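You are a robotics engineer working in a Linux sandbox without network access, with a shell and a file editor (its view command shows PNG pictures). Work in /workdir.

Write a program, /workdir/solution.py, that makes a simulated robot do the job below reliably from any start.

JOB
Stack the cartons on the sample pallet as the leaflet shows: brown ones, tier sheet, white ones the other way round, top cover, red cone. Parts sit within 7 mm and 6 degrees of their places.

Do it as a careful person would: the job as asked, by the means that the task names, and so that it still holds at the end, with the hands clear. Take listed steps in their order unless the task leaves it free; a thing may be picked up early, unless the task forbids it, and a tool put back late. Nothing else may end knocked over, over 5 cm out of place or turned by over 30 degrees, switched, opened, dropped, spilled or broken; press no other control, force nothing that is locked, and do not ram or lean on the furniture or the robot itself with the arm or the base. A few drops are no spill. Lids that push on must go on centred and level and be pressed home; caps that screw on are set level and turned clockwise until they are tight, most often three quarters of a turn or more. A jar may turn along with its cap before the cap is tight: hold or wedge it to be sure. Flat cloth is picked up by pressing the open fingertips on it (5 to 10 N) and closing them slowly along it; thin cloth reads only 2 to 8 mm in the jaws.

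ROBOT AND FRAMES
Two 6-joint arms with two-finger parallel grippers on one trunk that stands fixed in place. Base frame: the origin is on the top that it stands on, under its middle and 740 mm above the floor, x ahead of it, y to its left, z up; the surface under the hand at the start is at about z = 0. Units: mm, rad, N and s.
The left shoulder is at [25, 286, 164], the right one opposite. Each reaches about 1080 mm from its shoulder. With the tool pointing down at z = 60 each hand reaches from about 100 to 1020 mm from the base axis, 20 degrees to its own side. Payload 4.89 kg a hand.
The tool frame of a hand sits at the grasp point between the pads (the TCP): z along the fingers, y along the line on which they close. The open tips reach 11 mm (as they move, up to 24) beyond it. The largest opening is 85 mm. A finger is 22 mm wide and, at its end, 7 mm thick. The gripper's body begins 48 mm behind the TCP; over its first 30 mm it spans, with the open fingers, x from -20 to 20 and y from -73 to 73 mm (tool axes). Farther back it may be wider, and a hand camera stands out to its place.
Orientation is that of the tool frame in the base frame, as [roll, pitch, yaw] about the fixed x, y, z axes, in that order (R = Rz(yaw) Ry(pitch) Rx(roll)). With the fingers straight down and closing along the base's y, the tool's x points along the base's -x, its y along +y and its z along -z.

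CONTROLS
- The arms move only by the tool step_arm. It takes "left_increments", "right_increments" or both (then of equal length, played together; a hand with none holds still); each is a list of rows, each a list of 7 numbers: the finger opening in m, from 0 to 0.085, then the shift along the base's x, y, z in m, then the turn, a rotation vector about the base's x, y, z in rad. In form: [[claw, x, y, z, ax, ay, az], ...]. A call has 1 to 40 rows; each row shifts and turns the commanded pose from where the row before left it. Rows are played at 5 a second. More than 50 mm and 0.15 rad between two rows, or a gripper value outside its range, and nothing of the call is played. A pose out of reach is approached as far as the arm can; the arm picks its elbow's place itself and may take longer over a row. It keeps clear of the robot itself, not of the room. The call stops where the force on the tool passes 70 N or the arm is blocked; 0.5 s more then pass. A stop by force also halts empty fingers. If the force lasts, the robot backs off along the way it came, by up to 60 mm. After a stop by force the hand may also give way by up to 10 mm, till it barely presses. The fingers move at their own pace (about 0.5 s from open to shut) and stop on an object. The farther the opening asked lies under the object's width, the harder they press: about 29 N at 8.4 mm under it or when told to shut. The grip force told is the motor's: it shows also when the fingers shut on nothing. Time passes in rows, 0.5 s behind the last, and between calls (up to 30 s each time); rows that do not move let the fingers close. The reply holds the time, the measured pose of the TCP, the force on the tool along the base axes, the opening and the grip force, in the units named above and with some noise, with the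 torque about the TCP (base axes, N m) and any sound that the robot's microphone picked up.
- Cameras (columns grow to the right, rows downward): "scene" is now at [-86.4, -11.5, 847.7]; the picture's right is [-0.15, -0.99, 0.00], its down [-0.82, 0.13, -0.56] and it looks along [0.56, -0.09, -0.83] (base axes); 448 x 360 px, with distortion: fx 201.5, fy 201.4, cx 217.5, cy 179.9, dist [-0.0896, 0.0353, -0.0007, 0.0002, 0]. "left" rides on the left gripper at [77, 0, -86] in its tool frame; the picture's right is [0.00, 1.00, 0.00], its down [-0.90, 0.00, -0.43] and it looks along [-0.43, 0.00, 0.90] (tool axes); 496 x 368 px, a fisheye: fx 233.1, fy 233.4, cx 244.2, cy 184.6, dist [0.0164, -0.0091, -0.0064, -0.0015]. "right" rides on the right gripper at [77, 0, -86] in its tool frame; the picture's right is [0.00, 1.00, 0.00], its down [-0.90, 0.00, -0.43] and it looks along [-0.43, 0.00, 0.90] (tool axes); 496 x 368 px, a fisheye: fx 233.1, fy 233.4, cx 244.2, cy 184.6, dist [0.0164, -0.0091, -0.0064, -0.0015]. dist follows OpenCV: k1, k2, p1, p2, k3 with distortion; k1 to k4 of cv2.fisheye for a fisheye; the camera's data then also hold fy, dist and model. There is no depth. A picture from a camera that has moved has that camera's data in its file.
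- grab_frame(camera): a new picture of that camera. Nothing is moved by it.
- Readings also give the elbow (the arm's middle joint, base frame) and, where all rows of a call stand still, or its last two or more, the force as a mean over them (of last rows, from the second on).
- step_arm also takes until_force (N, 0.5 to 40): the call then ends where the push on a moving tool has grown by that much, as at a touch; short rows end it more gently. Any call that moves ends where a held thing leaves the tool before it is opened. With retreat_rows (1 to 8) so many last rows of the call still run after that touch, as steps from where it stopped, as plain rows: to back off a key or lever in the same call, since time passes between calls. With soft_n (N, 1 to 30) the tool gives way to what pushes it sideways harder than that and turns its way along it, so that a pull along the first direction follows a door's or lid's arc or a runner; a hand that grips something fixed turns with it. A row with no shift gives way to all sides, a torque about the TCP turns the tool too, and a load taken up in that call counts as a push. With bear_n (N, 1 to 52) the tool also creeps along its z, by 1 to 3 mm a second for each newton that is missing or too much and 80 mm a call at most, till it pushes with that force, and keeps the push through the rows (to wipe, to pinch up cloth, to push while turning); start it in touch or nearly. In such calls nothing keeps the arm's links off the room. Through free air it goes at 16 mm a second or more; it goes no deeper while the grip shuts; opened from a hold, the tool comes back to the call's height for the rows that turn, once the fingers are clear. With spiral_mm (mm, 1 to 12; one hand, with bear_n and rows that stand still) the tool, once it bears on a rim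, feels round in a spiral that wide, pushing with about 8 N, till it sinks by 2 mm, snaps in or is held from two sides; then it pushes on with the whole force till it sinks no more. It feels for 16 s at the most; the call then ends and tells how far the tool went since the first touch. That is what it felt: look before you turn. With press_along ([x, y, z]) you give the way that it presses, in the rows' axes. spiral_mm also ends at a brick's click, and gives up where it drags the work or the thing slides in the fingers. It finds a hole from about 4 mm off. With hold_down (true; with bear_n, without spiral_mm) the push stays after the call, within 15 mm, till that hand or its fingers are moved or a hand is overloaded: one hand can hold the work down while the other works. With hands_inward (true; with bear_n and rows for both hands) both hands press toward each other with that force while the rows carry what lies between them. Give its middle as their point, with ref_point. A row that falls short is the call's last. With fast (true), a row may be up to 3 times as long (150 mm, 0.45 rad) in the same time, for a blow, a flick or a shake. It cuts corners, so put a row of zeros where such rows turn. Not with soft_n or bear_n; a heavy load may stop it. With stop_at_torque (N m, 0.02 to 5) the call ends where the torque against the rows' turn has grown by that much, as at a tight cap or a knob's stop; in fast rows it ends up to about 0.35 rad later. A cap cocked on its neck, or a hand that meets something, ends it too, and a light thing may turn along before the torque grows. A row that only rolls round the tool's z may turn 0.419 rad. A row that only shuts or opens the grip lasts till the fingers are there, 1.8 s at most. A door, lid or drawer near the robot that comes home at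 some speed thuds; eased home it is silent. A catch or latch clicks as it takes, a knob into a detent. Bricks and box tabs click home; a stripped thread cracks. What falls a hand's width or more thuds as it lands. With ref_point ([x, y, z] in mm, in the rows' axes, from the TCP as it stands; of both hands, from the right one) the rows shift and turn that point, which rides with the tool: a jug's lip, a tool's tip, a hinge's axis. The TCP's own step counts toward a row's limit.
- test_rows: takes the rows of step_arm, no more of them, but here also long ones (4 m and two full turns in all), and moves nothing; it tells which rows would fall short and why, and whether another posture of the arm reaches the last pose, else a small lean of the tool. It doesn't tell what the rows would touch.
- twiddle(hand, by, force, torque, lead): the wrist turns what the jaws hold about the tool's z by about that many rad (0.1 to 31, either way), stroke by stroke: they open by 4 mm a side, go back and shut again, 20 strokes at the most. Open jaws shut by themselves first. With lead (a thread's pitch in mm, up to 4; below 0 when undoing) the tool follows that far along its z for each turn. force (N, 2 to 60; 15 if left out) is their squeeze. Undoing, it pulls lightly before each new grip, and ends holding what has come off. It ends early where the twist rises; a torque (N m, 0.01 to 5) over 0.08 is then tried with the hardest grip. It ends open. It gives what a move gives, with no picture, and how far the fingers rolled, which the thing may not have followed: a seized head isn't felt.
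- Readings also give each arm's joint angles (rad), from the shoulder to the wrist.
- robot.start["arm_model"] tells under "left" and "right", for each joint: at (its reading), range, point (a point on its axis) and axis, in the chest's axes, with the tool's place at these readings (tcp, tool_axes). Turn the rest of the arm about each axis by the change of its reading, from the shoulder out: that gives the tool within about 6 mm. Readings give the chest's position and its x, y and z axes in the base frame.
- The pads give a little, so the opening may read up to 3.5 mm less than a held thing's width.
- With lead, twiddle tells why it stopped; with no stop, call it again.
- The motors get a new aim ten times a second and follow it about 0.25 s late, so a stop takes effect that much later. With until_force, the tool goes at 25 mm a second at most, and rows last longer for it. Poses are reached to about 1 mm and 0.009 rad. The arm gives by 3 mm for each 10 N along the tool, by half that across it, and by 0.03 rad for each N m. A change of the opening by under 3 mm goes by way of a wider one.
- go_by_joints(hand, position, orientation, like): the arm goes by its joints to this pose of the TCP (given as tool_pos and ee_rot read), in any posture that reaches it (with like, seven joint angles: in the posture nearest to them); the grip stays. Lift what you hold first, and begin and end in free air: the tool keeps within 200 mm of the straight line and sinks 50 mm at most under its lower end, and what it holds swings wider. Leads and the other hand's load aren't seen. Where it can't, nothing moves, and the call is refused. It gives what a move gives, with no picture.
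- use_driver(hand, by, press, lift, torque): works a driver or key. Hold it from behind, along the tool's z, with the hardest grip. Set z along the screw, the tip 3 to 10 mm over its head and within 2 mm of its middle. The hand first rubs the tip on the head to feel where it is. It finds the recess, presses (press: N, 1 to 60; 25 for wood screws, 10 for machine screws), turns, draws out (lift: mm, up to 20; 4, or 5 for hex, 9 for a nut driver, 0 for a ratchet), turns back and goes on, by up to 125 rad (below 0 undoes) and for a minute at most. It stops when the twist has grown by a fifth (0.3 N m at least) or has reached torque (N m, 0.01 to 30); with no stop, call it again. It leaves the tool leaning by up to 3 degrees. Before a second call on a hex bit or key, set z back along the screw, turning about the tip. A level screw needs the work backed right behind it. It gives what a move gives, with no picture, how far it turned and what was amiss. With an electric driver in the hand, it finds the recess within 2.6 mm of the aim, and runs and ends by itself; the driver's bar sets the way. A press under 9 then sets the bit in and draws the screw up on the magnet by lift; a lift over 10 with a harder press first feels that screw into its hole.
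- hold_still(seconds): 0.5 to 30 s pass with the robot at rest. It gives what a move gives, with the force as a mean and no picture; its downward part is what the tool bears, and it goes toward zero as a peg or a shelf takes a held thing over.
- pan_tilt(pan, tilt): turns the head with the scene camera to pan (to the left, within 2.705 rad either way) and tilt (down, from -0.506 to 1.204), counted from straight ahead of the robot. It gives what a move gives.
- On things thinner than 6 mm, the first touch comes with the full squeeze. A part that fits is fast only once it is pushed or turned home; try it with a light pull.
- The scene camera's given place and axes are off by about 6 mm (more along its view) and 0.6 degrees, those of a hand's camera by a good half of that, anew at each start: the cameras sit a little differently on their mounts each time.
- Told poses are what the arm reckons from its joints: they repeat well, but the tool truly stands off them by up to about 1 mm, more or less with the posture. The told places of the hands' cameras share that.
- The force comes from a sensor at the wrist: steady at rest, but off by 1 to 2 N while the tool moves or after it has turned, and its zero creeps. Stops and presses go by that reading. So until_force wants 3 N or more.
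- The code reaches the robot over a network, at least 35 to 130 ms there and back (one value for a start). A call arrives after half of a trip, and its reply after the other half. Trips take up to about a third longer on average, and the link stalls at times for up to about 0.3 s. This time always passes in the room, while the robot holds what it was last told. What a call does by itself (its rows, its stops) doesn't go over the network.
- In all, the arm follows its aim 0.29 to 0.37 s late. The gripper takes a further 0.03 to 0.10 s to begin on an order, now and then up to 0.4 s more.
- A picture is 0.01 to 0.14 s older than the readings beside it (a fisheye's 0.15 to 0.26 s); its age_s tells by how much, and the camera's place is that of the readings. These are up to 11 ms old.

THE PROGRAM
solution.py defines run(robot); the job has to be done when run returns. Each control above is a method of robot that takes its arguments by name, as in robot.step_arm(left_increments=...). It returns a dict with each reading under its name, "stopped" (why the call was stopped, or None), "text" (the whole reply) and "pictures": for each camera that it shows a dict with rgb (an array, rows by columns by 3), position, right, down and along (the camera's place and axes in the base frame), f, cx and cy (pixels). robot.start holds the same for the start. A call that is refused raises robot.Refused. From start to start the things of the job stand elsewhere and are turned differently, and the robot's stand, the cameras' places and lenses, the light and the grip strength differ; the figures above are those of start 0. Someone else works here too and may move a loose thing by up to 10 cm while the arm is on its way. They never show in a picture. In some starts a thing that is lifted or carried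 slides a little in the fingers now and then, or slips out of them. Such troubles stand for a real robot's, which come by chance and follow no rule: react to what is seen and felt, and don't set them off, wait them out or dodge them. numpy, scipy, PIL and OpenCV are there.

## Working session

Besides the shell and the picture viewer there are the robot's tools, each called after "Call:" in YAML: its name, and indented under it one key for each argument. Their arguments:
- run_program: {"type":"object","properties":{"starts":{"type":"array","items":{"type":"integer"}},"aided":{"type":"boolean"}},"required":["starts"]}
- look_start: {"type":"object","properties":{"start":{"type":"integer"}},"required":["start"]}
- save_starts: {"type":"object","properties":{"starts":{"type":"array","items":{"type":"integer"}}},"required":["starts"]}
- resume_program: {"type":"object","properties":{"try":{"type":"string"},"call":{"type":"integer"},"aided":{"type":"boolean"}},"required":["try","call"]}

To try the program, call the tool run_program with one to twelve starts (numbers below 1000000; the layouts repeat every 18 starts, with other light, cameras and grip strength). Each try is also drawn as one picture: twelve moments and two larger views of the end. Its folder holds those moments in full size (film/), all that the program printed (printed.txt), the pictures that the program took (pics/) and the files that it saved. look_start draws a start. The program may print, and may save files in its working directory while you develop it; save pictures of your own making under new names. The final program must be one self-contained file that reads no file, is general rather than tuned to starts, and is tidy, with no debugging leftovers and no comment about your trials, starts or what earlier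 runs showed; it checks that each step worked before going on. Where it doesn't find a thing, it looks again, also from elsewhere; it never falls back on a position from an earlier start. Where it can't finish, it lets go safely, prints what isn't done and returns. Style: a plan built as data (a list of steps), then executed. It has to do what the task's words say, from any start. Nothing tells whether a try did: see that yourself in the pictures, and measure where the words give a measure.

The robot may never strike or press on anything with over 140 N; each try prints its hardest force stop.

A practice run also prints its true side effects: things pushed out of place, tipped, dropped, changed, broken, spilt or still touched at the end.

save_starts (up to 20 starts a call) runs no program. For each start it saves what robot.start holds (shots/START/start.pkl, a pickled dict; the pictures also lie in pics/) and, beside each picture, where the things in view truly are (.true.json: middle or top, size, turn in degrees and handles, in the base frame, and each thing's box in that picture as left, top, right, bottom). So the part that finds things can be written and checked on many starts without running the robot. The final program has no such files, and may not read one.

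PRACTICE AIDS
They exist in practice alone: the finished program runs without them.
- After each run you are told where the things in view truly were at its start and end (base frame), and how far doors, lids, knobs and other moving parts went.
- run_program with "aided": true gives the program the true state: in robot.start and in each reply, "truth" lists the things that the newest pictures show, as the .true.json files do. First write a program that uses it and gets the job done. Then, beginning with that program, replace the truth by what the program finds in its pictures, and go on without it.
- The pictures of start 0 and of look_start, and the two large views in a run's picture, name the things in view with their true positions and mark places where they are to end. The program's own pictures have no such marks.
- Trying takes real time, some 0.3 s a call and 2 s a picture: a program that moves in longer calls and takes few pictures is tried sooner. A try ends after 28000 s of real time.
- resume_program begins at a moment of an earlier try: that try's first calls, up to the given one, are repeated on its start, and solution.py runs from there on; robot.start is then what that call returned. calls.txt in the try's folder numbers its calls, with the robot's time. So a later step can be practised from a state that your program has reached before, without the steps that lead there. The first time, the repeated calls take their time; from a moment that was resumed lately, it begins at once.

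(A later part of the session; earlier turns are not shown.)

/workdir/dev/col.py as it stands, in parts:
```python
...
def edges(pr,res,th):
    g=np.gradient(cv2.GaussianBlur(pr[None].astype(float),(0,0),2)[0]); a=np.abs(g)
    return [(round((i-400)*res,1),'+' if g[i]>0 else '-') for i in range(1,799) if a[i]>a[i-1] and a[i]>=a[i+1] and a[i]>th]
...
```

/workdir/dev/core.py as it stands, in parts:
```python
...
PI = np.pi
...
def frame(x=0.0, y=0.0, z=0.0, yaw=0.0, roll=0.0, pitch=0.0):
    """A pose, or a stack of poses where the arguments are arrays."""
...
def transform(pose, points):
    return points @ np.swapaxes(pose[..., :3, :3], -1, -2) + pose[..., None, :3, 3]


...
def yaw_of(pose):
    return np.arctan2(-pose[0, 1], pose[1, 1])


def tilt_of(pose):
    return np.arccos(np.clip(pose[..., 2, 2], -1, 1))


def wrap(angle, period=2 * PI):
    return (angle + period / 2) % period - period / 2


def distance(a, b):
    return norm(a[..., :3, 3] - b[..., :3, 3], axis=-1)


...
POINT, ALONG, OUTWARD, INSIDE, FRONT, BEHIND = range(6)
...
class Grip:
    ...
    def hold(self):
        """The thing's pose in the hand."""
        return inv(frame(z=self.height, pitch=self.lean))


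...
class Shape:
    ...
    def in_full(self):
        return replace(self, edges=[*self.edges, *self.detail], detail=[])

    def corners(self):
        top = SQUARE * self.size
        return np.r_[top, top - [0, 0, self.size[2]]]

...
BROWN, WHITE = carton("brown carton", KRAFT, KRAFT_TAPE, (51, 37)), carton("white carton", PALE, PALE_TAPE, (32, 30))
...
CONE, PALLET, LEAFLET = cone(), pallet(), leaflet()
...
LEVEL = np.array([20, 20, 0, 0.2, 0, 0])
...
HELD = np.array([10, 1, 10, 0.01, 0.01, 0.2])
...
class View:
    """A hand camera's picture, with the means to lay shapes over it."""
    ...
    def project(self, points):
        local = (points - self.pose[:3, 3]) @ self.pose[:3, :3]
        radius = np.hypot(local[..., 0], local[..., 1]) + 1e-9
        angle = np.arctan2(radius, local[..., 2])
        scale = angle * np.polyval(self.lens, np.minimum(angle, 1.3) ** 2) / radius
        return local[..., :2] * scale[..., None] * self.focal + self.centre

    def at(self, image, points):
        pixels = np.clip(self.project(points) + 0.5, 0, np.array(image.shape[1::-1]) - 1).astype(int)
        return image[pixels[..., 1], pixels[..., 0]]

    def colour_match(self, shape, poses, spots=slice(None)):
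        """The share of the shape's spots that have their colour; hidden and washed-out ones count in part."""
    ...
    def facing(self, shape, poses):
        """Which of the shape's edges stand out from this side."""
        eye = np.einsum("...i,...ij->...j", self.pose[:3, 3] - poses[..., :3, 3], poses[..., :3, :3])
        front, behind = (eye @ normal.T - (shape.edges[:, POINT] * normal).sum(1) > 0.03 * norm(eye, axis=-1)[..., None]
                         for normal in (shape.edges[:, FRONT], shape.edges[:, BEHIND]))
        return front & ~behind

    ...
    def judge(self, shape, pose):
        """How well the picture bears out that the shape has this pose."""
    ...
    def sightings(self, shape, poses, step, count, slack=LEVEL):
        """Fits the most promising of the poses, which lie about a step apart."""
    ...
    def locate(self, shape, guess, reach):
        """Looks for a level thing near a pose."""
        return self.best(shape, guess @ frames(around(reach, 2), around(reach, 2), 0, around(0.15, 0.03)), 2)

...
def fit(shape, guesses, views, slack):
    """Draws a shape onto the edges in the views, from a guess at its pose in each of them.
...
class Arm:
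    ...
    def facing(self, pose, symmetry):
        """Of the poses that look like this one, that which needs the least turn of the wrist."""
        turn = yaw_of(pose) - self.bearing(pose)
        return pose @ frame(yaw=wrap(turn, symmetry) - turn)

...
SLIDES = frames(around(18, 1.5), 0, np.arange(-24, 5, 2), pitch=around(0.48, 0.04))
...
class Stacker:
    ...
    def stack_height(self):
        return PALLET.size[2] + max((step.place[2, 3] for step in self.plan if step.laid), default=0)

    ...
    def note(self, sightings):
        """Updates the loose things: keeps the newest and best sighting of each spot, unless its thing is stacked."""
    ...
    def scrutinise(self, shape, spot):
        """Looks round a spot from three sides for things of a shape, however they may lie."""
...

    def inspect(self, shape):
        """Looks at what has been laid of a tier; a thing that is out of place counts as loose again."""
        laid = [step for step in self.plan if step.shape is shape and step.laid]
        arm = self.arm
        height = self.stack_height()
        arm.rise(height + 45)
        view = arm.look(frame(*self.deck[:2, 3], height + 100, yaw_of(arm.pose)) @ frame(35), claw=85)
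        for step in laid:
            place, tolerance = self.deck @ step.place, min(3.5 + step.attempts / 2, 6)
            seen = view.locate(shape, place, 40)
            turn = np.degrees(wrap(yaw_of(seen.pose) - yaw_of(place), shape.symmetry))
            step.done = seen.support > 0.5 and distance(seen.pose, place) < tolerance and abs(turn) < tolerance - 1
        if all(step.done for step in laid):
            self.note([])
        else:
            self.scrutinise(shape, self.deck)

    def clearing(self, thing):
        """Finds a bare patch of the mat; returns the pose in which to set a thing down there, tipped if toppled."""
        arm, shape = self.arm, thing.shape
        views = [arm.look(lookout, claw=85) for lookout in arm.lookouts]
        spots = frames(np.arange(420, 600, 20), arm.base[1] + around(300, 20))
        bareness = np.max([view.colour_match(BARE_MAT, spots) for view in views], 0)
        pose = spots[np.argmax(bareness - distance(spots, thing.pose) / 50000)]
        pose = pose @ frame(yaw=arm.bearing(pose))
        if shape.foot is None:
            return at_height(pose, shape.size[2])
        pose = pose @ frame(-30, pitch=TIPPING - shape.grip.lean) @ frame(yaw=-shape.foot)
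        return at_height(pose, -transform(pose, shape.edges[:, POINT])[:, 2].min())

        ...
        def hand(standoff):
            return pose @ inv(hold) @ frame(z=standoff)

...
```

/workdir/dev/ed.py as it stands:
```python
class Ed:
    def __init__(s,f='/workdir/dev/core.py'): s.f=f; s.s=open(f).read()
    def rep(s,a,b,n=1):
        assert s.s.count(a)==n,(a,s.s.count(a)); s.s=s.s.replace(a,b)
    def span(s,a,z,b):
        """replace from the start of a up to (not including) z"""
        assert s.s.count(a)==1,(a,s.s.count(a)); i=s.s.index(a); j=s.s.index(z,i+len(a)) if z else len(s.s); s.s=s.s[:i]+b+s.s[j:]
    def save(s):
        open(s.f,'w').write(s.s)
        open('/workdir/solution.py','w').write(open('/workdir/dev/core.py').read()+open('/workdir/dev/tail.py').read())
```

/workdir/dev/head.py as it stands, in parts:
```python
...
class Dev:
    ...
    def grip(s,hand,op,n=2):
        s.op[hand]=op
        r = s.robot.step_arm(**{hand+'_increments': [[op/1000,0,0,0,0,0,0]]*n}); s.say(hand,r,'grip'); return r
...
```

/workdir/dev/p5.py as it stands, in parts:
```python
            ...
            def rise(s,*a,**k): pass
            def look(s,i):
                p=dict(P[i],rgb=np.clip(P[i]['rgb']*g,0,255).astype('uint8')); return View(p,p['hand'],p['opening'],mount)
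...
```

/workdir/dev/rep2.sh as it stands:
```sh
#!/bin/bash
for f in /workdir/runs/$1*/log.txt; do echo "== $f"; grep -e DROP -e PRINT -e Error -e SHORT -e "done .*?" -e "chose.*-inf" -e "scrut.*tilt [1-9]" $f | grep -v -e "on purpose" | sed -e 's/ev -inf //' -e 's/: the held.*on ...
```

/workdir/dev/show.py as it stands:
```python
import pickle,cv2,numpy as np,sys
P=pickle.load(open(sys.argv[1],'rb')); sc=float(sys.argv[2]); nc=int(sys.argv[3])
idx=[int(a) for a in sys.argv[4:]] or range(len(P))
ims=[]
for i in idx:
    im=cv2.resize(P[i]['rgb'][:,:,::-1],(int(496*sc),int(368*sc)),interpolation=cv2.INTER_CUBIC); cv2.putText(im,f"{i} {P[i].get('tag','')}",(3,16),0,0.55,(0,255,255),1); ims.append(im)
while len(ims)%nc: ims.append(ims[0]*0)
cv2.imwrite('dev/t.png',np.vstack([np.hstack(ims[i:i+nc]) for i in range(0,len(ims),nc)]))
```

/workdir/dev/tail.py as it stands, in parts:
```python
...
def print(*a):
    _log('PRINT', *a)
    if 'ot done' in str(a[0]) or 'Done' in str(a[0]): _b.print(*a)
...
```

Call:
run_program:
  starts: [87,92,93,94,95,96,97,98,99,100,101,103]
  aided: true

```text
start 87: the program ran to its end; ended at 738 s after 352 calls; force stops 0; side effects: none; picture: runs/028_start87/film.png
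truly, at the start (base frame, mm): pourer carton middle [681.0, -271.0, 28.0], turned 107.0 degrees; pourer carton middle [675.0, -124.0, 28.0], turned 101.0 degrees; pourer carton middle [660.0, -402.0, 28.0], turned -170.0 degrees; pourer carton middle [686.0, 272.0, 28.0], turned -2.0 degrees; seal carton middle [624.0, 182.0, 28.0], turned 178.0 degrees; seal carton middle [663.0, -613.0, 28.0], turned 95.0 degrees; seal carton middle [573.0, 381.0, 28.0], turned -70.0 degrees; seal carton middle [411.0, -625.0, 28.0], turned -111.0 degrees; small tier sheet middle [465.0, -385.0, 20.0], turned 90.0 degrees; top cover middle [465.0, 85.0, 12.0], turned 90.0 degrees; warning cone middle [440.0, 291.0, 35.0], turned -76.0 degrees; sample pallet middle [520.0, -150.0, 18.0], turned 90.0 degrees; leaflet middle [248.0, -91.0, 133.0], turned 88.0 degrees
truly, at the end (base frame, mm): pourer carton middle [463.0, -123.0, 64.0], turned 90.0 degrees; pourer carton middle [492.0, -205.0, 64.0], turned -180.0 degrees; seal carton middle [546.0, -206.0, 123.0], turned 180.0 degrees; seal carton middle [492.0, -94.0, 123.0], turned 0.0 degrees; seal carton middle [462.0, -176.0, 123.0], turned 90.0 degrees; small tier sheet middle [519.0, -150.0, 93.0], turned 90.0 degrees; top cover middle [520.0, -150.0, 142.0], turned 90.0 degrees; warning cone middle [520.0, -150.0, 188.0], turned -90.0 degrees
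Done: the pallet is stacked.

start 92: the program ran to its end; ended at 666 s after 341 calls; force stops 0; side effects: none; picture: runs/028_start92/film.png
truly, at the start (base frame, mm): pourer carton middle [659.0, -305.0, 28.0], turned -5.0 degrees; pourer carton middle [682.0, -15.0, 28.0], turned 79.0 degrees; pourer carton middle [647.0, -414.0, 28.0], turned 105.0 degrees; pourer carton middle [640.0, 91.0, 28.0], turned -174.0 degrees; seal carton middle [633.0, 190.0, 28.0], turned -177.0 degrees; seal carton middle [508.0, -577.0, 28.0], turned 137.0 degrees; seal carton middle [444.0, 342.0, 28.0], turned 25.0 degrees; seal carton middle [626.0, -610.0, 28.0], turned 80.0 degrees; small tier sheet middle [465.0, -385.0, 20.0], turned 90.0 degrees; top cover middle [465.0, 85.0, 12.0], turned 90.0 degrees; warning cone middle [452.0, 230.0, 35.0], turned 13.0 degrees; sample pallet middle [520.0, -150.0, 18.0], turned 90.0 degrees
truly, at the end (base frame, mm): pourer carton middle [463.0, -123.0, 64.0], turned 90.0 degrees; pourer carton middle [492.0, -209.0, 64.0], turned -180.0 degrees; seal carton middle [465.0, -176.0, 123.0], turned -90.0 degrees; seal carton middle [493.0, -94.0, 123.0], turned 0.0 degrees; seal carton middle [548.0, -206.0, 123.0], turned -180.0 degrees; small tier sheet middle [521.0, -150.0, 93.0], turned 90.0 degrees; top cover middle [520.0, -150.0, 142.0], turned 90.0 degrees; warning cone middle [521.0, -151.0, 188.0], turned 0.0 degrees
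Done: the pallet is stacked.

start 93: the program ran to its end; ended at 490 s after 267 calls; force stops 0; side effects: none; picture: runs/028_start93/film.png
truly, at the start (base frame, mm): pourer carton middle [685.0, -240.0, 28.0], turned -48.0 degrees; pourer carton middle [643.0, 29.0, 28.0], turned -13.0 degrees; pourer carton middle [637.0, -375.0, 28.0], turned 151.0 degrees; pourer carton middle [606.0, 127.0, 28.0], turned 8.0 degrees; seal carton middle [631.0, 344.0, 28.0], turned 175.0 degrees; seal carton middle [665.0, -500.0, 28.0], turned -168.0 degrees; seal carton middle [652.0, 242.0, 28.0], turned -175.0 degrees; seal carton middle [602.0, -647.0, 28.0], turned 28.0 degrees; small tier sheet middle [465.0, -385.0, 20.0], turned 90.0 degrees; top cover middle [357.0, 115.0, 12.0], turned 180.0 degrees; warning cone middle [423.0, 290.0, 35.0], turned -151.0 degrees; sample pallet middle [520.0, -150.0, 18.0], turned 90.0 degrees; leaflet middle [243.0, -233.0, 133.0], turned 89.0 degrees
truly, at the end (base frame, mm): pourer carton middle [462.0, -122.0, 64.0], turned -90.0 degrees; pourer carton middle [493.0, -207.0, 64.0], turned -180.0 degrees; seal carton middle [493.0, -94.0, 123.0], turned -180.0 degrees; seal carton middle [463.0, -176.0, 123.0], turned -90.0 degrees; seal carton middle [547.0, -207.0, 123.0], turned 0.0 degrees; small tier sheet middle [519.0, -150.0, 93.0], turned 90.0 degrees; top cover middle [520.0, -150.0, 142.0], turned -90.0 degrees; warning cone middle [519.0, -150.0, 188.0], turned 180.0 degrees; leaflet middle [242.0, -232.0, 133.0], turned 89.0 degrees
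Done: the pallet is stacked.

start 94: the program ran to its end; ended at 496 s after 267 calls; force stops 0; side effects: none; picture: runs/028_start94/film.png
truly, at the start (base frame, mm): pourer carton middle [687.0, -219.0, 28.0], turned 74.0 degrees; pourer carton middle [681.0, -49.0, 28.0], turned 116.0 degrees; pourer carton middle [666.0, -409.0, 28.0], turned -148.0 degrees; pourer carton middle [612.0, 105.0, 28.0], turned -126.0 degrees; seal carton middle [625.0, 300.0, 28.0], turned 160.0 degrees; seal carton middle [498.0, -620.0, 28.0], turned -2.0 degrees; seal carton middle [352.0, 295.0, 28.0], turned -84.0 degrees; seal carton middle [626.0, -545.0, 28.0], turned 63.0 degrees; small tier sheet middle [465.0, -385.0, 20.0], turned 90.0 degrees; top cover middle [426.0, 92.0, 12.0], turned 11.0 degrees; warning cone middle [484.0, 304.0, 35.0], turned 102.0 degrees; sample pallet middle [520.0, -150.0, 18.0], turned 90.0 degrees
truly, at the end (base frame, mm): pourer carton middle [463.0, -124.0, 64.0], turned 90.0 degrees; pourer carton middle [494.0, -207.0, 64.0], turned 180.0 degrees; seal carton middle [547.0, -207.0, 123.0], turned 0.0 degrees; seal carton middle [494.0, -93.0, 123.0], turned 0.0 degrees; seal carton middle [465.0, -176.0, 123.0], turned 90.0 degrees; small tier sheet middle [521.0, -150.0, 93.0], turned 90.0 degrees; top cover middle [521.0, -150.0, 142.0], turned 90.0 degrees; warning cone middle [520.0, -149.0, 188.0], turned 90.0 degrees
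Done: the pallet is stacked.

start 95: the program ran to its end; ended at 476 s after 269 calls; force stops 0; side effects: none; picture: runs/028_start95/film.png
truly, at the start (base frame, mm): pourer carton middle [675.0, -309.0, 28.0], turned -178.0 degrees; pourer carton middle [632.0, 17.0, 28.0], turned 24.0 degrees; pourer carton middle [669.0, -397.0, 28.0], turned -180.0 degrees; pourer carton middle [691.0, -166.0, 28.0], turned 78.0 degrees; seal carton middle [628.0, 130.0, 28.0], turned -176.0 degrees; seal carton middle [671.0, -486.0, 28.0], turned 168.0 degrees; seal carton middle [631.0, 257.0, 28.0], turned -151.0 degrees; seal carton middle [573.0, -595.0, 28.0], turned 1.0 degrees; small tier sheet middle [465.0, -385.0, 20.0], turned 90.0 degrees; top cover middle [438.0, 76.0, 12.0], turned 93.0 degrees; warning cone middle [501.0, 219.0, 35.0], turned 158.0 degrees; sample pallet middle [520.0, -150.0, 18.0], turned 90.0 degrees; leaflet middle [211.0, -92.0, 133.0], turned 87.0 degrees
truly, at the end (base frame, mm): pourer carton middle [464.0, -123.0, 64.0], turned -90.0 degrees; pourer carton middle [493.0, -207.0, 64.0], turned 180.0 degrees; seal carton middle [464.0, -177.0, 123.0], turned -90.0 degrees; seal carton middle [546.0, -207.0, 123.0], turned 180.0 degrees; seal carton middle [493.0, -93.0, 123.0], turned 180.0 degrees; small tier sheet middle [520.0, -150.0, 93.0], turned 90.0 degrees; top cover middle [519.0, -150.0, 142.0], turned 90.0 degrees; warning cone middle [519.0, -150.0, 188.0], turned -180.0 degrees
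Done: the pallet is stacked.

start 96: the program ran to its end; ended at 494 s after 267 calls; force stops 0; side effects: none; picture: runs/028_start96/film.png
truly, at the start (base frame, mm): pourer carton middle [696.0, -129.0, 28.0], turned 0.0 degrees; pourer carton middle [663.0, 23.0, 28.0], turned 179.0 degrees; pourer carton middle [668.0, -325.0, 28.0], turned -164.0 degrees; pourer carton middle [678.0, 100.0, 28.0], turned -6.0 degrees; seal carton middle [656.0, 199.0, 28.0], turned 17.0 degrees; seal carton middle [517.0, -582.0, 28.0], turned 16.0 degrees; seal carton middle [652.0, 343.0, 28.0], turned -74.0 degrees; seal carton middle [654.0, -547.0, 28.0], turned 162.0 degrees; small tier sheet middle [465.0, -385.0, 20.0], turned 90.0 degrees; top cover middle [436.0, 130.0, 12.0], turned 133.0 degrees; warning cone middle [534.0, 342.0, 35.0], turned 149.0 degrees; sample pallet middle [520.0, -150.0, 18.0], turned 90.0 degrees; leaflet middle [247.0, -252.0, 133.0], turned 86.0 degrees
truly, at the end (base frame, mm): pourer carton middle [463.0, -123.0, 64.0], turned 90.0 degrees; pourer carton middle [492.0, -206.0, 64.0], turned 180.0 degrees; seal carton middle [547.0, -206.0, 123.0], turned 0.0 degrees; seal carton middle [493.0, -95.0, 123.0], turned 0.0 degrees; seal carton middle [464.0, -177.0, 123.0], turned -90.0 degrees; small tier sheet middle [520.0, -149.0, 93.0], turned 90.0 degrees; top cover middle [520.0, -150.0, 142.0], turned 90.0 degrees; warning cone middle [520.0, -149.0, 188.0], turned -180.0 degrees; leaflet middle [246.0, -252.0, 133.0], turned 86.0 degrees
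Done: the pallet is stacked.

start 97: the program ran to its end; ended at 555 s after 303 calls; force stops 0; side effects: none; picture: runs/028_start97/film.png
truly, at the start (base frame, mm): pourer carton middle [460.0, -594.0, 28.0], turned -56.0 degrees; pourer carton middle [675.0, -54.0, 28.0], turned -71.0 degrees; pourer carton middle [659.0, -379.0, 28.0], turned -160.0 degrees; pourer carton middle [668.0, 66.0, 28.0], turned -176.0 degrees; seal carton middle [635.0, 184.0, 28.0], turned -168.0 degrees; seal carton middle [640.0, -500.0, 28.0], turned 176.0 degrees; seal carton middle [605.0, 344.0, 28.0], turned -110.0 degrees; seal carton middle [615.0, -658.0, 28.0], turned -64.0 degrees; small tier sheet middle [465.0, -385.0, 20.0], turned 90.0 degrees; top cover middle [433.0, 77.0, 12.0], turned 35.0 degrees; warning cone middle [359.0, 277.0, 35.0], turned 168.0 degrees; sample pallet middle [520.0, -150.0, 18.0], turned 90.0 degrees; leaflet middle [175.0, -81.0, 133.0], turned 96.0 degrees
truly, at the end (base frame, mm): pourer carton middle [493.0, -206.0, 64.0], turned 0.0 degrees; pourer carton middle [463.0, -123.0, 64.0], turned -90.0 degrees; seal carton middle [464.0, -177.0, 123.0], turned -90.0 degrees; seal carton middle [493.0, -93.0, 123.0], turned 180.0 degrees; seal carton middle [547.0, -207.0, 123.0], turned 0.0 degrees; small tier sheet middle [521.0, -150.0, 93.0], turned 90.0 degrees; top cover middle [520.0, -149.0, 142.0], turned 90.0 degrees; warning cone middle [519.0, -149.0, 188.0], turned -180.0 degrees
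Done: the pallet is stacked.

start 98: the program ran to its end; ended at 598 s after 327 calls; force stops 0; side effects: none; picture: runs/028_start98/film.png
truly, at the start (base frame, mm): pourer carton middle [674.0, -378.0, 28.0], turned -154.0 degrees; pourer carton middle [639.0, 26.0, 28.0], turned 4.0 degrees; pourer carton middle [381.0, -202.0, 28.0], turned 81.0 degrees; pourer carton middle [630.0, 105.0, 28.0], turned 176.0 degrees; seal carton middle [703.0, 218.0, 28.0], turned -65.0 degrees; seal carton middle [668.0, -475.0, 28.0], turned -177.0 degrees; seal carton middle [536.0, 302.0, 28.0], turned -121.0 degrees; seal carton middle [507.0, -546.0, 28.0], turned 6.0 degrees; small tier sheet middle [465.0, -385.0, 20.0], turned 90.0 degrees; top cover middle [442.0, 67.0, 12.0], turned 85.0 degrees; warning cone middle [399.0, 215.0, 35.0], turned -76.0 degrees; sample pallet middle [520.0, -150.0, 18.0], turned 90.0 degrees; leaflet middle [205.0, -141.0, 133.0], turned 98.0 degrees
truly, at the end (base frame, mm): pourer carton middle [493.0, -207.0, 64.0], turned 180.0 degrees; pourer carton middle [464.0, -124.0, 64.0], turned -90.0 degrees; seal carton middle [464.0, -176.0, 123.0], turned -90.0 degrees; seal carton middle [493.0, -94.0, 123.0], turned -180.0 degrees; seal carton middle [547.0, -207.0, 123.0], turned 0.0 degrees; small tier sheet middle [521.0, -150.0, 93.0], turned 90.0 degrees; top cover middle [520.0, -150.0, 142.0], turned 90.0 degrees; warning cone middle [521.0, -150.0, 188.0], turned -90.0 degrees
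Done: the pallet is stacked.

start 99: the program ran to its end; ended at 671 s after 341 calls; force stops 0; side effects: none; picture: runs/028_start99/film.png
truly, at the start (base frame, mm): pourer carton middle [637.0, -318.0, 28.0], turned 178.0 degrees; pourer carton middle [683.0, -157.0, 28.0], turned -86.0 degrees; pourer carton middle [642.0, -398.0, 28.0], turned 169.0 degrees; pourer carton middle [657.0, 23.0, 28.0], turned 55.0 degrees; seal carton middle [644.0, 148.0, 28.0], turned -5.0 degrees; seal carton middle [673.0, -490.0, 28.0], turned 172.0 degrees; seal carton middle [691.0, 307.0, 28.0], turned -62.0 degrees; seal carton middle [473.0, -527.0, 28.0], turned 3.0 degrees; small tier sheet middle [465.0, -385.0, 20.0], turned 90.0 degrees; top cover middle [349.0, 86.0, 12.0], turned -97.0 degrees; warning cone middle [520.0, 312.0, 35.0], turned -143.0 degrees; sample pallet middle [520.0, -150.0, 18.0], turned 90.0 degrees
truly, at the end (base frame, mm): pourer carton middle [492.0, -206.0, 64.0], turned 180.0 degrees; pourer carton middle [463.0, -123.0, 64.0], turned -90.0 degrees; seal carton middle [463.0, -177.0, 123.0], turned 90.0 degrees; seal carton middle [545.0, -206.0, 123.0], turned -180.0 degrees; seal carton middle [493.0, -94.0, 123.0], turned 0.0 degrees; small tier sheet middle [519.0, -149.0, 93.0], turned 90.0 degrees; top cover middle [520.0, -150.0, 142.0], turned -90.0 degrees; warning cone middle [520.0, -150.0, 188.0], turned 180.0 degrees; leaflet middle [218.0, -247.0, 133.0], turned 91.0 degrees
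Done: the pallet is stacked.

start 100: the program ran to its end; ended at 556 s after 296 calls; force stops 0; side effects: none; picture: runs/028_start100/film.png
truly, at the start (base frame, mm): pourer carton middle [675.0, -290.0, 28.0], turned 83.0 degrees; pourer carton middle [683.0, -147.0, 28.0], turned 106.0 degrees; pourer carton middle [657.0, -482.0, 28.0], turned -177.0 degrees; pourer carton middle [639.0, 12.0, 28.0], turned 168.0 degrees; seal carton middle [659.0, 114.0, 28.0], turned -174.0 degrees; seal carton middle [641.0, -676.0, 28.0], turned -38.0 degrees; seal carton middle [675.0, 201.0, 28.0], turned 171.0 degrees; seal carton middle [511.0, -617.0, 28.0], turned 83.0 degrees; small tier sheet middle [465.0, -435.0, 20.0], turned 90.0 degrees; top cover middle [381.0, 227.0, 12.0], turned 4.0 degrees; warning cone middle [532.0, 157.0, 35.0], turned 133.0 degrees; sample pallet middle [520.0, -200.0, 18.0], turned 90.0 degrees
truly, at the end (base frame, mm): pourer carton middle [492.0, -257.0, 64.0], turned 180.0 degrees; pourer carton middle [464.0, -173.0, 64.0], turned 90.0 degrees; seal carton middle [463.0, -227.0, 123.0], turned -90.0 degrees; seal carton middle [493.0, -144.0, 123.0], turned 180.0 degrees; seal carton middle [546.0, -257.0, 123.0], turned 180.0 degrees; small tier sheet middle [519.0, -201.0, 93.0], turned 90.0 degrees; top cover middle [520.0, -200.0, 142.0], turned 90.0 degrees; warning cone middle [521.0, -200.0, 188.0], turned -180.0 degrees
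Done: the pallet is stacked.

start 101: the program ran to its end; ended at 637 s after 313 calls; force stops 0; side effects: none; picture: runs/028_start101/film.png
truly, at the start (base frame, mm): pourer carton middle [554.0, -690.0, 28.0], turned 154.0 degrees; pourer carton middle [657.0, -205.0, 28.0], turned -101.0 degrees; pourer carton middle [434.0, -593.0, 28.0], turned 3.0 degrees; pourer carton middle [665.0, 8.0, 28.0], turned 116.0 degrees; seal carton middle [556.0, 180.0, 28.0], turned 179.0 degrees; seal carton middle [608.0, -474.0, 28.0], turned 84.0 degrees; seal carton middle [641.0, 353.0, 28.0], turned -175.0 degrees; seal carton middle [671.0, -711.0, 28.0], turned 104.0 degrees; small tier sheet middle [465.0, -435.0, 20.0], turned 90.0 degrees; top cover middle [438.0, 20.0, 12.0], turned 162.0 degrees; warning cone middle [389.0, 184.0, 35.0], turned 88.0 degrees; sample pallet middle [520.0, -200.0, 18.0], turned 90.0 degrees; leaflet middle [181.0, -96.0, 133.0], turned 96.0 degrees
truly, at the end (base frame, mm): pourer carton middle [494.0, -258.0, 64.0], turned 180.0 degrees; pourer carton middle [463.0, -173.0, 64.0], turned 90.0 degrees; seal carton middle [465.0, -228.0, 123.0], turned -90.0 degrees; seal carton middle [493.0, -144.0, 123.0], turned 180.0 degrees; seal carton middle [548.0, -258.0, 123.0], turned -180.0 degrees; small tier sheet middle [522.0, -201.0, 93.0], turned 90.0 degrees; top cover middle [519.0, -200.0, 142.0], turned -90.0 degrees; warning cone middle [519.0, -199.0, 188.0], turned 89.0 degrees
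Done: the pallet is stacked.

start 103: the program ran to its end; ended at 539 s after 296 calls; force stops 0; side effects: none; picture: runs/028_start103/film.png
truly, at the start (base frame, mm): pourer carton middle [691.0, -267.0, 28.0], turned -97.0 degrees; pourer carton middle [687.0, -74.0, 28.0], turned 81.0 degrees; pourer carton middle [454.0, -552.0, 28.0], turned 37.0 degrees; pourer carton middle [653.0, 100.0, 28.0], turned -104.0 degrees; seal carton middle [571.0, 403.0, 28.0], turned -15.0 degrees; seal carton middle [645.0, -467.0, 28.0], turned -169.0 degrees; seal carton middle [649.0, 268.0, 28.0], turned 157.0 degrees; seal carton middle [631.0, -606.0, 28.0], turned -25.0 degrees; small tier sheet middle [465.0, -385.0, 20.0], turned 90.0 degrees; top cover middle [462.0, 77.0, 12.0], turned 25.0 degrees; warning cone middle [370.0, 331.0, 35.0], turned -95.0 degrees; sample pallet middle [520.0, -150.0, 18.0], turned 90.0 degrees; leaflet middle [193.0, -82.0, 133.0], turned 84.0 degrees
truly, at the end (base frame, mm): pourer carton middle [463.0, -124.0, 64.0], turned 90.0 degrees; pourer carton middle [491.0, -207.0, 64.0], turned 0.0 degrees; seal carton middle [494.0, -94.0, 123.0], turned 0.0 degrees; seal carton middle [463.0, -178.0, 123.0], turned -90.0 degrees; seal carton middle [545.0, -207.0, 123.0], turned 0.0 degrees; small tier sheet middle [518.0, -150.0, 93.0], turned 90.0 degrees; top cover middle [520.0, -150.0, 142.0], turned 90.0 degrees; warning cone middle [520.0, -150.0, 188.0], turned -90.0 degrees
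Done: the pallet is stacked.
```

```bash
cd /workdir; dev/rep2.sh 028 | grep -v -e scrut -e "Done:" | sed 's#/workdir/runs/##'; echo; for f in runs/028_*/log.txt; do grep -e " inspect " $f | sed 's/.*sup//' | tr -d '[]' | awk -v f=${f:5:12} '{if($1<m||!m)m=$1; e=sqrt($5*$5+$6*$6); if(e>E)E=e} END {printf "%s minsup %s maxerr %.1f | ", f,m,E}'; done; grep -h OBST runs/028_*/log.txt | cut -c1-150
```

```text
== 028_start100/log.txt
 508 c271 done xxxxxxxxxx?
 508 c271 chose left red cone [ 517 -200 223 90 0 -0 ] sup 0.84 ERR [-1 -0 0 0] tilt 0
== 028_start101/log.txt
 103 c44 done ?..........
 103 c44 chose left brown [ 463 -186 91 89 -0 -0] sup 0.88 ERR [ 1 0 0 -0] tilt 0
 364 c175 Upset: the white is not where it was
 376 c183 chose right white [ 666 -471 55 -97 0 0] sup 0.82 ERR [ 0 2 -0 0 ] tilt 0
== 028_start103/log.txt
 492 c271 done xxxxxxxxxx?
 492 c271 chose left red cone [ 520 -152 224 91 0 -0] sup 0.86 ERR [ 0 -0 1 1] tilt 0
== 028_start87/log.txt
 77 c26 Upset: stopped in row 6 (left hand)
 90 c34 chose left brown [ 654 -127 55 -79 -2 0] sup 0.76 ERR [-1 -0 -0 0] tilt 0
 258 c106 Upset: stopped in row 8 (right hand)
 274 c117 chose right brown [ 684 -272 55 -73 -0 0] sup 0.89 ERR [ 0 -0 -0 0 ] tilt 0
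 336 c137 chose right brown [ 659 -402 55 9 0 0] sup 0.84 ERR [-0 -0 0 -0] tilt 0
 475 c221 Upset: stopped in row 12 (left hand)
 651 c308 Upset: stopped in row 10 (left hand)
 665 c316 chose left red cone [ 453 206 71 -168 0 -0] sup 0.91 ERR [-1 -0 1 0] tilt 0
 684 c325 Upset: stopped in row 6 (left hand)
 699 c333 chose left red cone [452 207 69 11 0 0] sup 0.93 ERR [-1 0 -1 0] tilt 0
== 028_start92/log.txt
 75 c26 Upset: stopped in row 6 (left hand)
 87 c34 chose left brown [ 670 -12 54 -100 0 0] sup 0.78 ERR [ 0 1 -0 0] tilt 0
 147 c54 chose left brown [ 640 91 55 -174 0 -0] sup 0.81 ERR [ 0 0 -0 -0] tilt 0
 383 c191 Upset: stopped in row 10 (right hand)
 399 c202 chose right white [ 609 -521 55 103 0 -0] sup 0.83 ERR [ 0 0 -0 -0] tilt 0
 619 c316 done xxxxxxxxxx?
 619 c316 chose left red cone [ 520 -149 223 -89 -0 0] sup 0.84 ERR [0 0 0 0] tilt 0
== 028_start93/log.txt
== 028_start94/log.txt
== 028_start95/log.txt
== 028_start96/log.txt
== 028_start97/log.txt
 255 c129 done xxx?.......
 255 c129 chose right brown [ 482 -208 91 -0 0 0] sup 0.74 ERR [-0 0 -0 -0] tilt 0
== 028_start98/log.txt
 498 c273 done xxxxxxxxxx?
 498 c273 chose left red cone [ 519 -150 223 -89 0 0 ] sup 0.81 ERR [ 0 -0 0 0] tilt 0
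 551 c302 done xxxxxxxxxx?
 551 c302 chose left red cone [ 519 -151 224 -179 0 -0] sup 0.82 ERR [-0 -0 1 1 ] tilt 0
== 028_start99/log.txt
 568 c287 done xxxxxxxxxx?
 568 c287 chose left red cone [ 518 -149 224 -90 -0 -0] sup 0.81 ERR [-1 0 1 0 ] tilt 0
 622 c316 done xxxxxxxxxx?
 622 c316 chose left red cone [ 520 -149 224 -89 -0 -0] sup 0.82 ERR [-1 0 1 0] tilt 0

028_start100 minsup 0.66 maxerr 4.1 | 028_start101 minsup 0.72 maxerr 2.1 | 028_start103 minsup 0.71 maxerr 4.9 | 028_start87/ minsup 0.72 maxerr 2.8 | 028_start92/ minsup 0.74 maxerr 3.0 | 028_start93/ minsup 0.71 maxerr 1.2 | 028_start94/ minsup 0.70 maxerr 1.7 | 028_start95/ minsup 0.71 maxerr 1.6 | 028_start96/ minsup 0.75 maxerr 3.8 | 028_start97/ minsup 0.67 maxerr 1.2 | 028_start98/ minsup 0.67 maxerr 3.7 | 028_start99/ minsup 0.65 maxerr 4.0 | 
```

```bash
cd /workdir; grep -h "inspect.*cone" runs/028_*/log.txt | cut -c14-160; cat > dev/p6.py <<'E'
import sys,pickle,glob; sys.path.insert(0,'dev')
from core import *
np.set_printoptions(linewidth=200, precision=1, suppress=True)
def pp(s,T): return np.r_[(s.pose-T)[:2,3],np.degrees(wrap(yaw_of(s.pose)-yaw_of(T),PI/2)),s.support*100,s.evidence]
ims=[]
for f in sorted(glob.glob('runs/028_*/pics.pkl')):
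    P=pickle.load(open(f,'rb'))
    for p in P:
        t=[t for t in p['truth'] if t['name']=='warning cone' and t['centre'][2]>180]
        if p['tag']!='inspect' or not t: continue
        T=frame(*t[0]['centre'][:2],223,np.radians(t[0]['yaw'])); v=View(p,p['hand'],p['opening'],p['mount'])
        s=v.locate(CONE,T,40); q=v.judge(CONE,fit(CONE,[T],[v],LEVEL))
        if distance(s.pose,T)>2.5 and len(ims)<4:
            print(f[5:17],pp(s,T),pp(q,T),pp(v.judge(CONE,T),T))
            im=cv2.resize(p['rgb'],None,fx=6,fy=6,interpolation=cv2.INTER_CUBIC)
            for pose,c in((s.pose,(0,255,255)),(T,(0,0,255))):
                for u in v.project(transform(pose,CONE.edges[v.facing(CONE,pose),POINT])): cv2.circle(im,tuple(np.int32(u*6+3)),2,c,-1)
            x,y=np.int32(v.project(T[:3,3])*6); ims.append(im[y-300:y+180,x-240:x+240])
cv2.imwrite('dev/t.png',np.hstack(ims[:3])[...,::-1])
E
python dev/p6.py
```

```text
   inspect pic 66 red cone [ 517.9 -196.1  223.     2.2    0.     0. ] sup 0.66 ev 17 ERR [-1.1  3.9 -0.   2.2] tilt 0
   inspect pic 75 red cone [ 519.7 -197.3  223.     3.4    0.     0. ] sup 0.72 ev 21 ERR [-1.3  2.7 -0.   3.4] tilt 0
   inspect pic 82 red cone [ 520.2 -199.5  223.    -1.5    0.     0. ] sup 0.72 ev 21 ERR [ 1.2 -0.5  0.  -0.5] tilt 0
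   inspect pic 66 red cone [ 520.5 -155.3  223.    -3.5    0.     0. ] sup 0.71 ev 20 ERR [ 0.5 -4.3 -0.  -3.5] tilt 0
   inspect pic 75 red cone [ 520.7 -154.9  223.    -3.4    0.     0. ] sup 0.72 ev 21 ERR [ 0.7 -4.9 -0.  -3.4] tilt 0
   inspect pic 92 red cone [ 519.  -147.4  223.     3.1    0.     0. ] sup 0.72 ev 21 ERR [-1.   2.6  0.   3.1] tilt 0
   inspect pic 79 red cone [ 520.1 -153.   223.    -3.5    0.     0. ] sup 0.74 ev 22 ERR [ 0.1 -3.   0.  -3.5] tilt 0
   inspect pic 88 red cone [ 521.1 -152.5  223.    -2.7    0.     0. ] sup 0.76 ev 23 ERR [ 0.1 -1.5  0.  -2.7] tilt 0
   inspect pic 66 red cone [ 519.5 -149.6  223.    -0.8    0.     0. ] sup 0.71 ev 20 ERR [ 0.5  0.4 -0.  -0.8] tilt 0
   inspect pic 66 red cone [ 519.6 -148.3  223.    -0.1    0.     0. ] sup 0.70 ev 20 ERR [-0.4  0.7 -0.  -0.1] tilt 0
   inspect pic 67 red cone [ 519.7 -150.6  223.     0.1    0.     0. ] sup 0.71 ev 20 ERR [ 0.7 -0.6 -0.   0.1] tilt 0
   inspect pic 66 red cone [ 519.8 -152.8  223.    -2.9    0.     0. ] sup 0.75 ev 23 ERR [-0.2 -3.8 -0.  -2.9] tilt 0
   inspect pic 77 red cone [ 519.7 -149.4  223.    -0.4    0.     0. ] sup 0.67 ev 18 ERR [ 0.7 -0.4 -0.  -0.4] tilt 0
   inspect pic 67 red cone [ 519.1 -153.6  223.    -6.6    0.     0. ] sup 0.68 ev 18 ERR [ 0.1 -3.6  0.  -6.6] tilt 0
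   inspect pic 76 red cone [ 519.7 -147.3  223.     3.8    0.     0. ] sup 0.67 ev 17 ERR [-0.3  3.7  0.   3.8] tilt 0
   inspect pic 85 red cone [ 520.9 -150.1  223.    -0.1    0.     0. ] sup 0.71 ev 20 ERR [-0.1 -0.1  0.  -0.1] tilt 0
   inspect pic 69 red cone [ 519.  -146.1  223.     3.1    0.     0. ] sup 0.67 ev 17 ERR [-1.   3.9 -0.   3.1] tilt 0
   inspect pic 78 red cone [ 520.3 -146.1  223.     4.4    0.     0. ] sup 0.65 ev 16 ERR [-0.7  3.9 -0.   4.4] tilt 0
   inspect pic 87 red cone [ 519.4 -150.   223.    -1.8    0.     0. ] sup 0.68 ev 18 ERR [-0.6 -0.  -0.  -1.8] tilt 0
028_start100 [-1.1  2.9  1.5 66.8 17.4] [-1.1  3.   1.7 67.4 17.8] [ 0.   0.   0.  38.8 -0.8]
028_start100 [-1.3  2.7  3.3 72.7 21.2] [-1.3  2.6  3.5 71.9 20.7] [ 0.   0.   0.  32.8 -4.7]
028_start101 [ 1.2  2.4  0.8 70.5 19.8] [ 1.2 -0.2 -0.1 72.3 21. ] [ 0.   0.   0.  43.7  2.4]
028_start103 [ 0.5 -4.3 -3.5 71.4 20.4] [ 0.6  3.7  2.5 68.8 18.7] [ 0.   0.   0.  60.9 13.6]
```

View /workdir/dev/t.png

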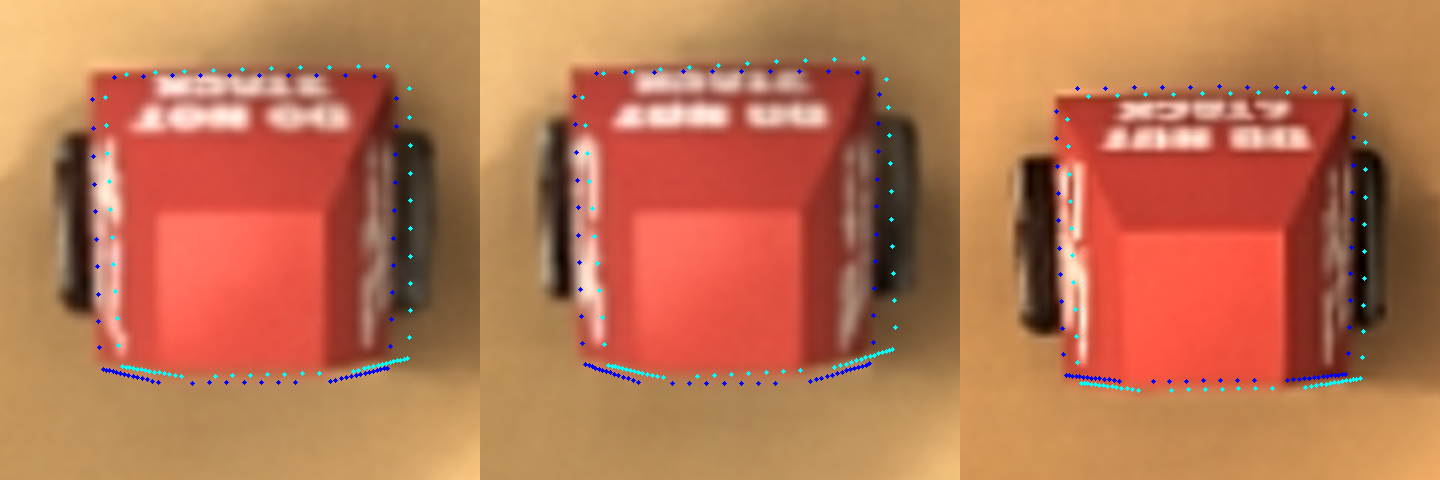

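```bash
cd /workdir; grep -h "inspect.*cone" runs/01[6-9]_*/log.txt runs/02[12]_*/log.txt | sed 's/.*sup//; s/tilt.*//; s/ev.*ERR//' | tr '\n' '|'; echo; grep -B4 -m1 "done ?" runs/028_start101/log.txt | cut -c1-60 >/dev/null; awk '$1>60 && $1<92' runs/028_start101/log.txt | cut -c1-200 | tail -5;  awk '$1>225 && $1<245' runs/028_start97/log.txt | cut -c1-200 | tail -7; python - <<'E'
import sys; sys.path.insert(0,'/workdir/dev')
from ed import Ed
e=Ed()
e.span("    def inspect(self, shape):","    def clearing(self, thing):",'''    def sits_right(self, step, seen):
        place, tolerance = self.deck @ step.place, min(3.5 + step.attempts / 2, 6)
        turn = np.degrees(wrap(yaw_of(seen.pose) - yaw_of(place), step.shape.symmetry))
        upright = seen.shape.name == step.shape.name and seen.shape.foot is None and tilt_of(seen.pose) < 0.05
        return seen.support > 0.5 and upright and distance(seen.pose, place) < tolerance and abs(turn) < tolerance - 1

    def inspect(self, shape):
        """Looks at what has been laid of a tier; a thing that is out of place counts as loose again."""
        laid = [step for step in self.plan if step.shape is shape and step.laid]
        arm, height = self.arm, self.stack_height()
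        rim = np.abs(transform(laid[0].place, shape.corners())[:, :2]).max()
        arm.rise(height + 45)
        view = arm.look(frame(*self.deck[:2, 3], height + 100, yaw_of(arm.pose)) @ frame(rim - 48), claw=85)
        for step in laid:
            step.done = self.sits_right(step, view.locate(shape, self.deck @ step.place, 40))
        if not all(step.done for step in laid):
            self.scrutinise(shape, self.deck)
            for step in laid:
                step.done = step.done or any(self.sits_right(step, seen) for seen in self.loose)
        self.note([])

''')
e.save()
E
```

```text
 0.72  [ 0.8 -0.2  2.4  0.4] | 0.69  [-0.1 -0.9 -0.   0.2] | 0.71  [ 0.7 -1.3 -0.   0.7] | 0.69  [ 0.4  0.6 -0.   1. ] | 0.68  [ 0.2 -0.2 -3.4  0.1] | 0.72  [-0.1  0.1 -0.   0.6] | 0.72  [ 0.6 -0.4 -0.   0.5] | 0.72  [ 0.2  0.3  2.6 -0.1] | 0.75  [ 1.4  0.7 -2.2 -0. ] | 0.73  [-0.  -0.5  1.4  0.1] | 0.72  [ 0.1 -0.2 -0.   0.1] | 0.74  [-0.3  0.7  0.   0.4] | 0.76  [0.2 0.1 0.  0.4] | 0.74  [-0.2 -0.7 -0.   0.9] | 0.74  [ 0.6 -0.4 -0.   0.4] | 0.70  [ 1.  -0.7 -0.   0.4] | 0.73  [ 0.2  0.3 -0.   0.6] |
  68.8 c22     pick pic 8 brown carton [666.7   7.7  55.  116.    0.    0. ] sup 0.96 ev 54 ERR [ 1.7 -0.3 -0.5  0. ] tilt 0
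  72.9 c24     feel False short by [-0.2 -0.1 -0.2] op 64.3 grip 0.1 F [0.0, -0.2, 0.1] [0.0, -0.01, 0.01]
  77.6 c28     check_hold pic 9 brown carton [667.7   8.  139.6 -64.1  -0.1   0.8] sup 0.91 ev 55 ERR [ 2.5  0.3  0.1 -0.1] tilt 0 inhand [-0.1  1.1  9.  -0.  -0.1  0.8]
  82.3 c31     check_hold pic 10 brown carton [ 464.4 -159.2  149.2  -89.8    1.2    0.8] sup 0.47 ev 10 ERR [ 1.9 13.2 -0.3  0.2] tilt 0 inhand [-14.1   0.7   9.   -0.2   1.2   0.8]
  87.4 c33     feel True short by [ 0.3 -0.4 10.8] op 49.2 grip 19.6 F [0.6, -0.6, -0.8] [0.08, 0.05, 0.01]
 228.3 c113     feel True short by [ 0.1  0.1 67. ] op 49.2 grip 17.7 F [0.2, -0.1, -0.8] [0.02, 0.0, -0.01]
 231.2 c116     check_hold pic 32 brown carton [ 503.2 -206.3  224.9   -0.5   -1.    -5.4] sup 0.60 ev 17 ERR [ 0.8  0.2 12.5  0.5] tilt 21 inhand [-13.4  -0.4 -17.1   0.7  -0.3 -20.3]
 238.9 c118     feel True short by [ 0.4 -0.6 15.9] op 49.2 grip 17.5 F [0.0, -0.1, -1.2] [0.01, -0.02, 0.0]
 243.2 c122     inspect pic 33 brown carton [ 463.3 -122.4   91.   -90.1    0.     0. ] sup 0.98 ev 56 ERR [ 0.3  0.6 -0.5 -0.1] tilt 0
 243.2 c122     inspect pic 33 brown carton [547.  -92.3  91.  179.9   0.    0. ] sup 0.98 ev 56 ERR [ 0.   0.7 -0.5 -0.1] tilt 0
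 243.2 c122     inspect pic 33 brown carton [ 579.3 -176.8   91.    89.8    0.     0. ] sup 0.96 ev 54 ERR [ 0.3  0.2 -0.5 -0.2] tilt 0
 243.2 c122     inspect pic 33 brown carton [ 482.8 -207.9   91.    -0.7    0.     0. ] sup 0.96 ev 54 ERR [-0.2  0.1 -0.5 -0.7] tilt 0
```

```bash
cd /workdir; awk '$1>210 && $1<232' runs/028_start97/log.txt | cut -c1-200 | tail -7; grep -h "check_hold" runs/028_*/log.txt | sed 's/.*sup \([0-9.]*\).*/\1/' | sort -n | head -12 | tr '\n' ' '; cat > dev/p7.py <<'E'
import sys,pickle; sys.path.insert(0,'dev')
from core import *
np.set_printoptions(linewidth=200, precision=2, suppress=True)
P=pickle.load(open('runs/028_start101/pics.pkl','rb'))
V=lambda i:View(P[i],P[i]['hand'],P[i]['opening'],P[i]['mount'])
for i in (9,10):
    v=V(i); T=v.hand@frame(-.1,1.1,9)
    print(i,v.colour_match(BROWN,T),[np.median(v.at(v.hue,transform(T,p)),0) for p in BROWN.spots.values()],[np.median(v.at(P[i]['rgb'],transform(T,p)),0) for p in BROWN.spots.values()], v.judge(BROWN.in_full(),fit(BROWN.in_full(),[T],[v],HELD)).support)
    for s in v.sightings(BROWN.in_full(), v.hand@SLIDES@BROWN.grip.hold(),1.5,8,HELD): print('   ',(inv(v.hand)@s.pose)[:3,3],s.support)
E
python dev/p7.py; python dev/show.py runs/028_start101/pics.pkl 1.4 2 9 10
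```

```text
 212.1 c104     feel False short by [ 0.2 -0.5  0.3] op 64.4 grip 0.1 F [-0.1, -0.2, 0.4] [0.03, -0.02, 0.0]
 216.8 c108     check_hold pic 30 brown carton [ 456.2 -588.5   99.3  -58.1   -2.4  -32.4] sup 0.93 ev 45 ERR [ 0.1  0.5  0.1 -2.1] tilt 33 inhand [-18.2   0.3 -31.5  -1.6  -2.5 -32.3]
 222.1 c111     check_hold pic 31 brown carton [ 482.2 -207.7  221.7    1.2    0.5  -14.8] sup 0.60 ev 17 ERR [-12.8   0.6  13.1   1.2] tilt 33 inhand [-23.5  -0.9 -15.7   1.3   0.4 -14.9]
 228.3 c113     feel True short by [ 0.1  0.1 67. ] op 49.2 grip 17.7 F [0.2, -0.1, -0.8] [0.02, 0.0, -0.01]
 231.2 c116     check_hold pic 32 brown carton [ 503.2 -206.3  224.9   -0.5   -1.    -5.4] sup 0.60 ev 17 ERR [ 0.8  0.2 12.5  0.5] tilt 21 inhand [-13.4  -0.4 -17.1   0.7  -0.3 -20.3]
0.47 0.60 0.60 0.68 0.69 0.70 0.71 0.71 0.71 0.72 0.72 0.72 9 0.7999999999999999 [array([0.4 , 0.27], dtype=float32), array([0.36, 0.14], dtype=float32)] [array([159.5, 109. ,  60. ]), array([175.5, 130.5,  83.5])] 0.9109053267134841
    [-0.07  1.07  9.02] 0.9122535455833313
    [-0.06  1.07  8.99] 0.9132620666339467
    [-0.07  1.08  9.02] 0.9132620666339467
    [ 4.47  0.7  11.76] 0.4716005531742797
    [-7.98  1.09  8.85] 0.4852193646584008
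    [-0.46  1.08  8.84] 0.8420627143037827
    [ 0.32  0.73 12.84] 0.43997224710046307
    [-7.97  1.08  8.85] 0.48556575915299
10 0.9166666666666666 [array([0.41, 0.22], dtype=float32), array([0.37, 0.1 ], dtype=float32)] [array([141.5, 102. ,  63. ]), array([113. ,  81.5,  52. ])] 0.8258812517808458
    [-7.85  0.69  8.76] 0.47870981131759455
    [-14.09   0.66   9.  ] 0.473959910482239
    [-14.08   0.67   9.  ] 0.46596696173053465
    [-7.29  0.51  7.23] 0.48529374436543854
    [-14.03   0.7    8.8 ] 0.5090182460052113
    [-14.08   0.66   9.04] 0.4767929208744067
    [-19.73   0.7    8.87] 0.5448493713996179
    [-8.2   0.7   8.78] 0.4738654220471219
```

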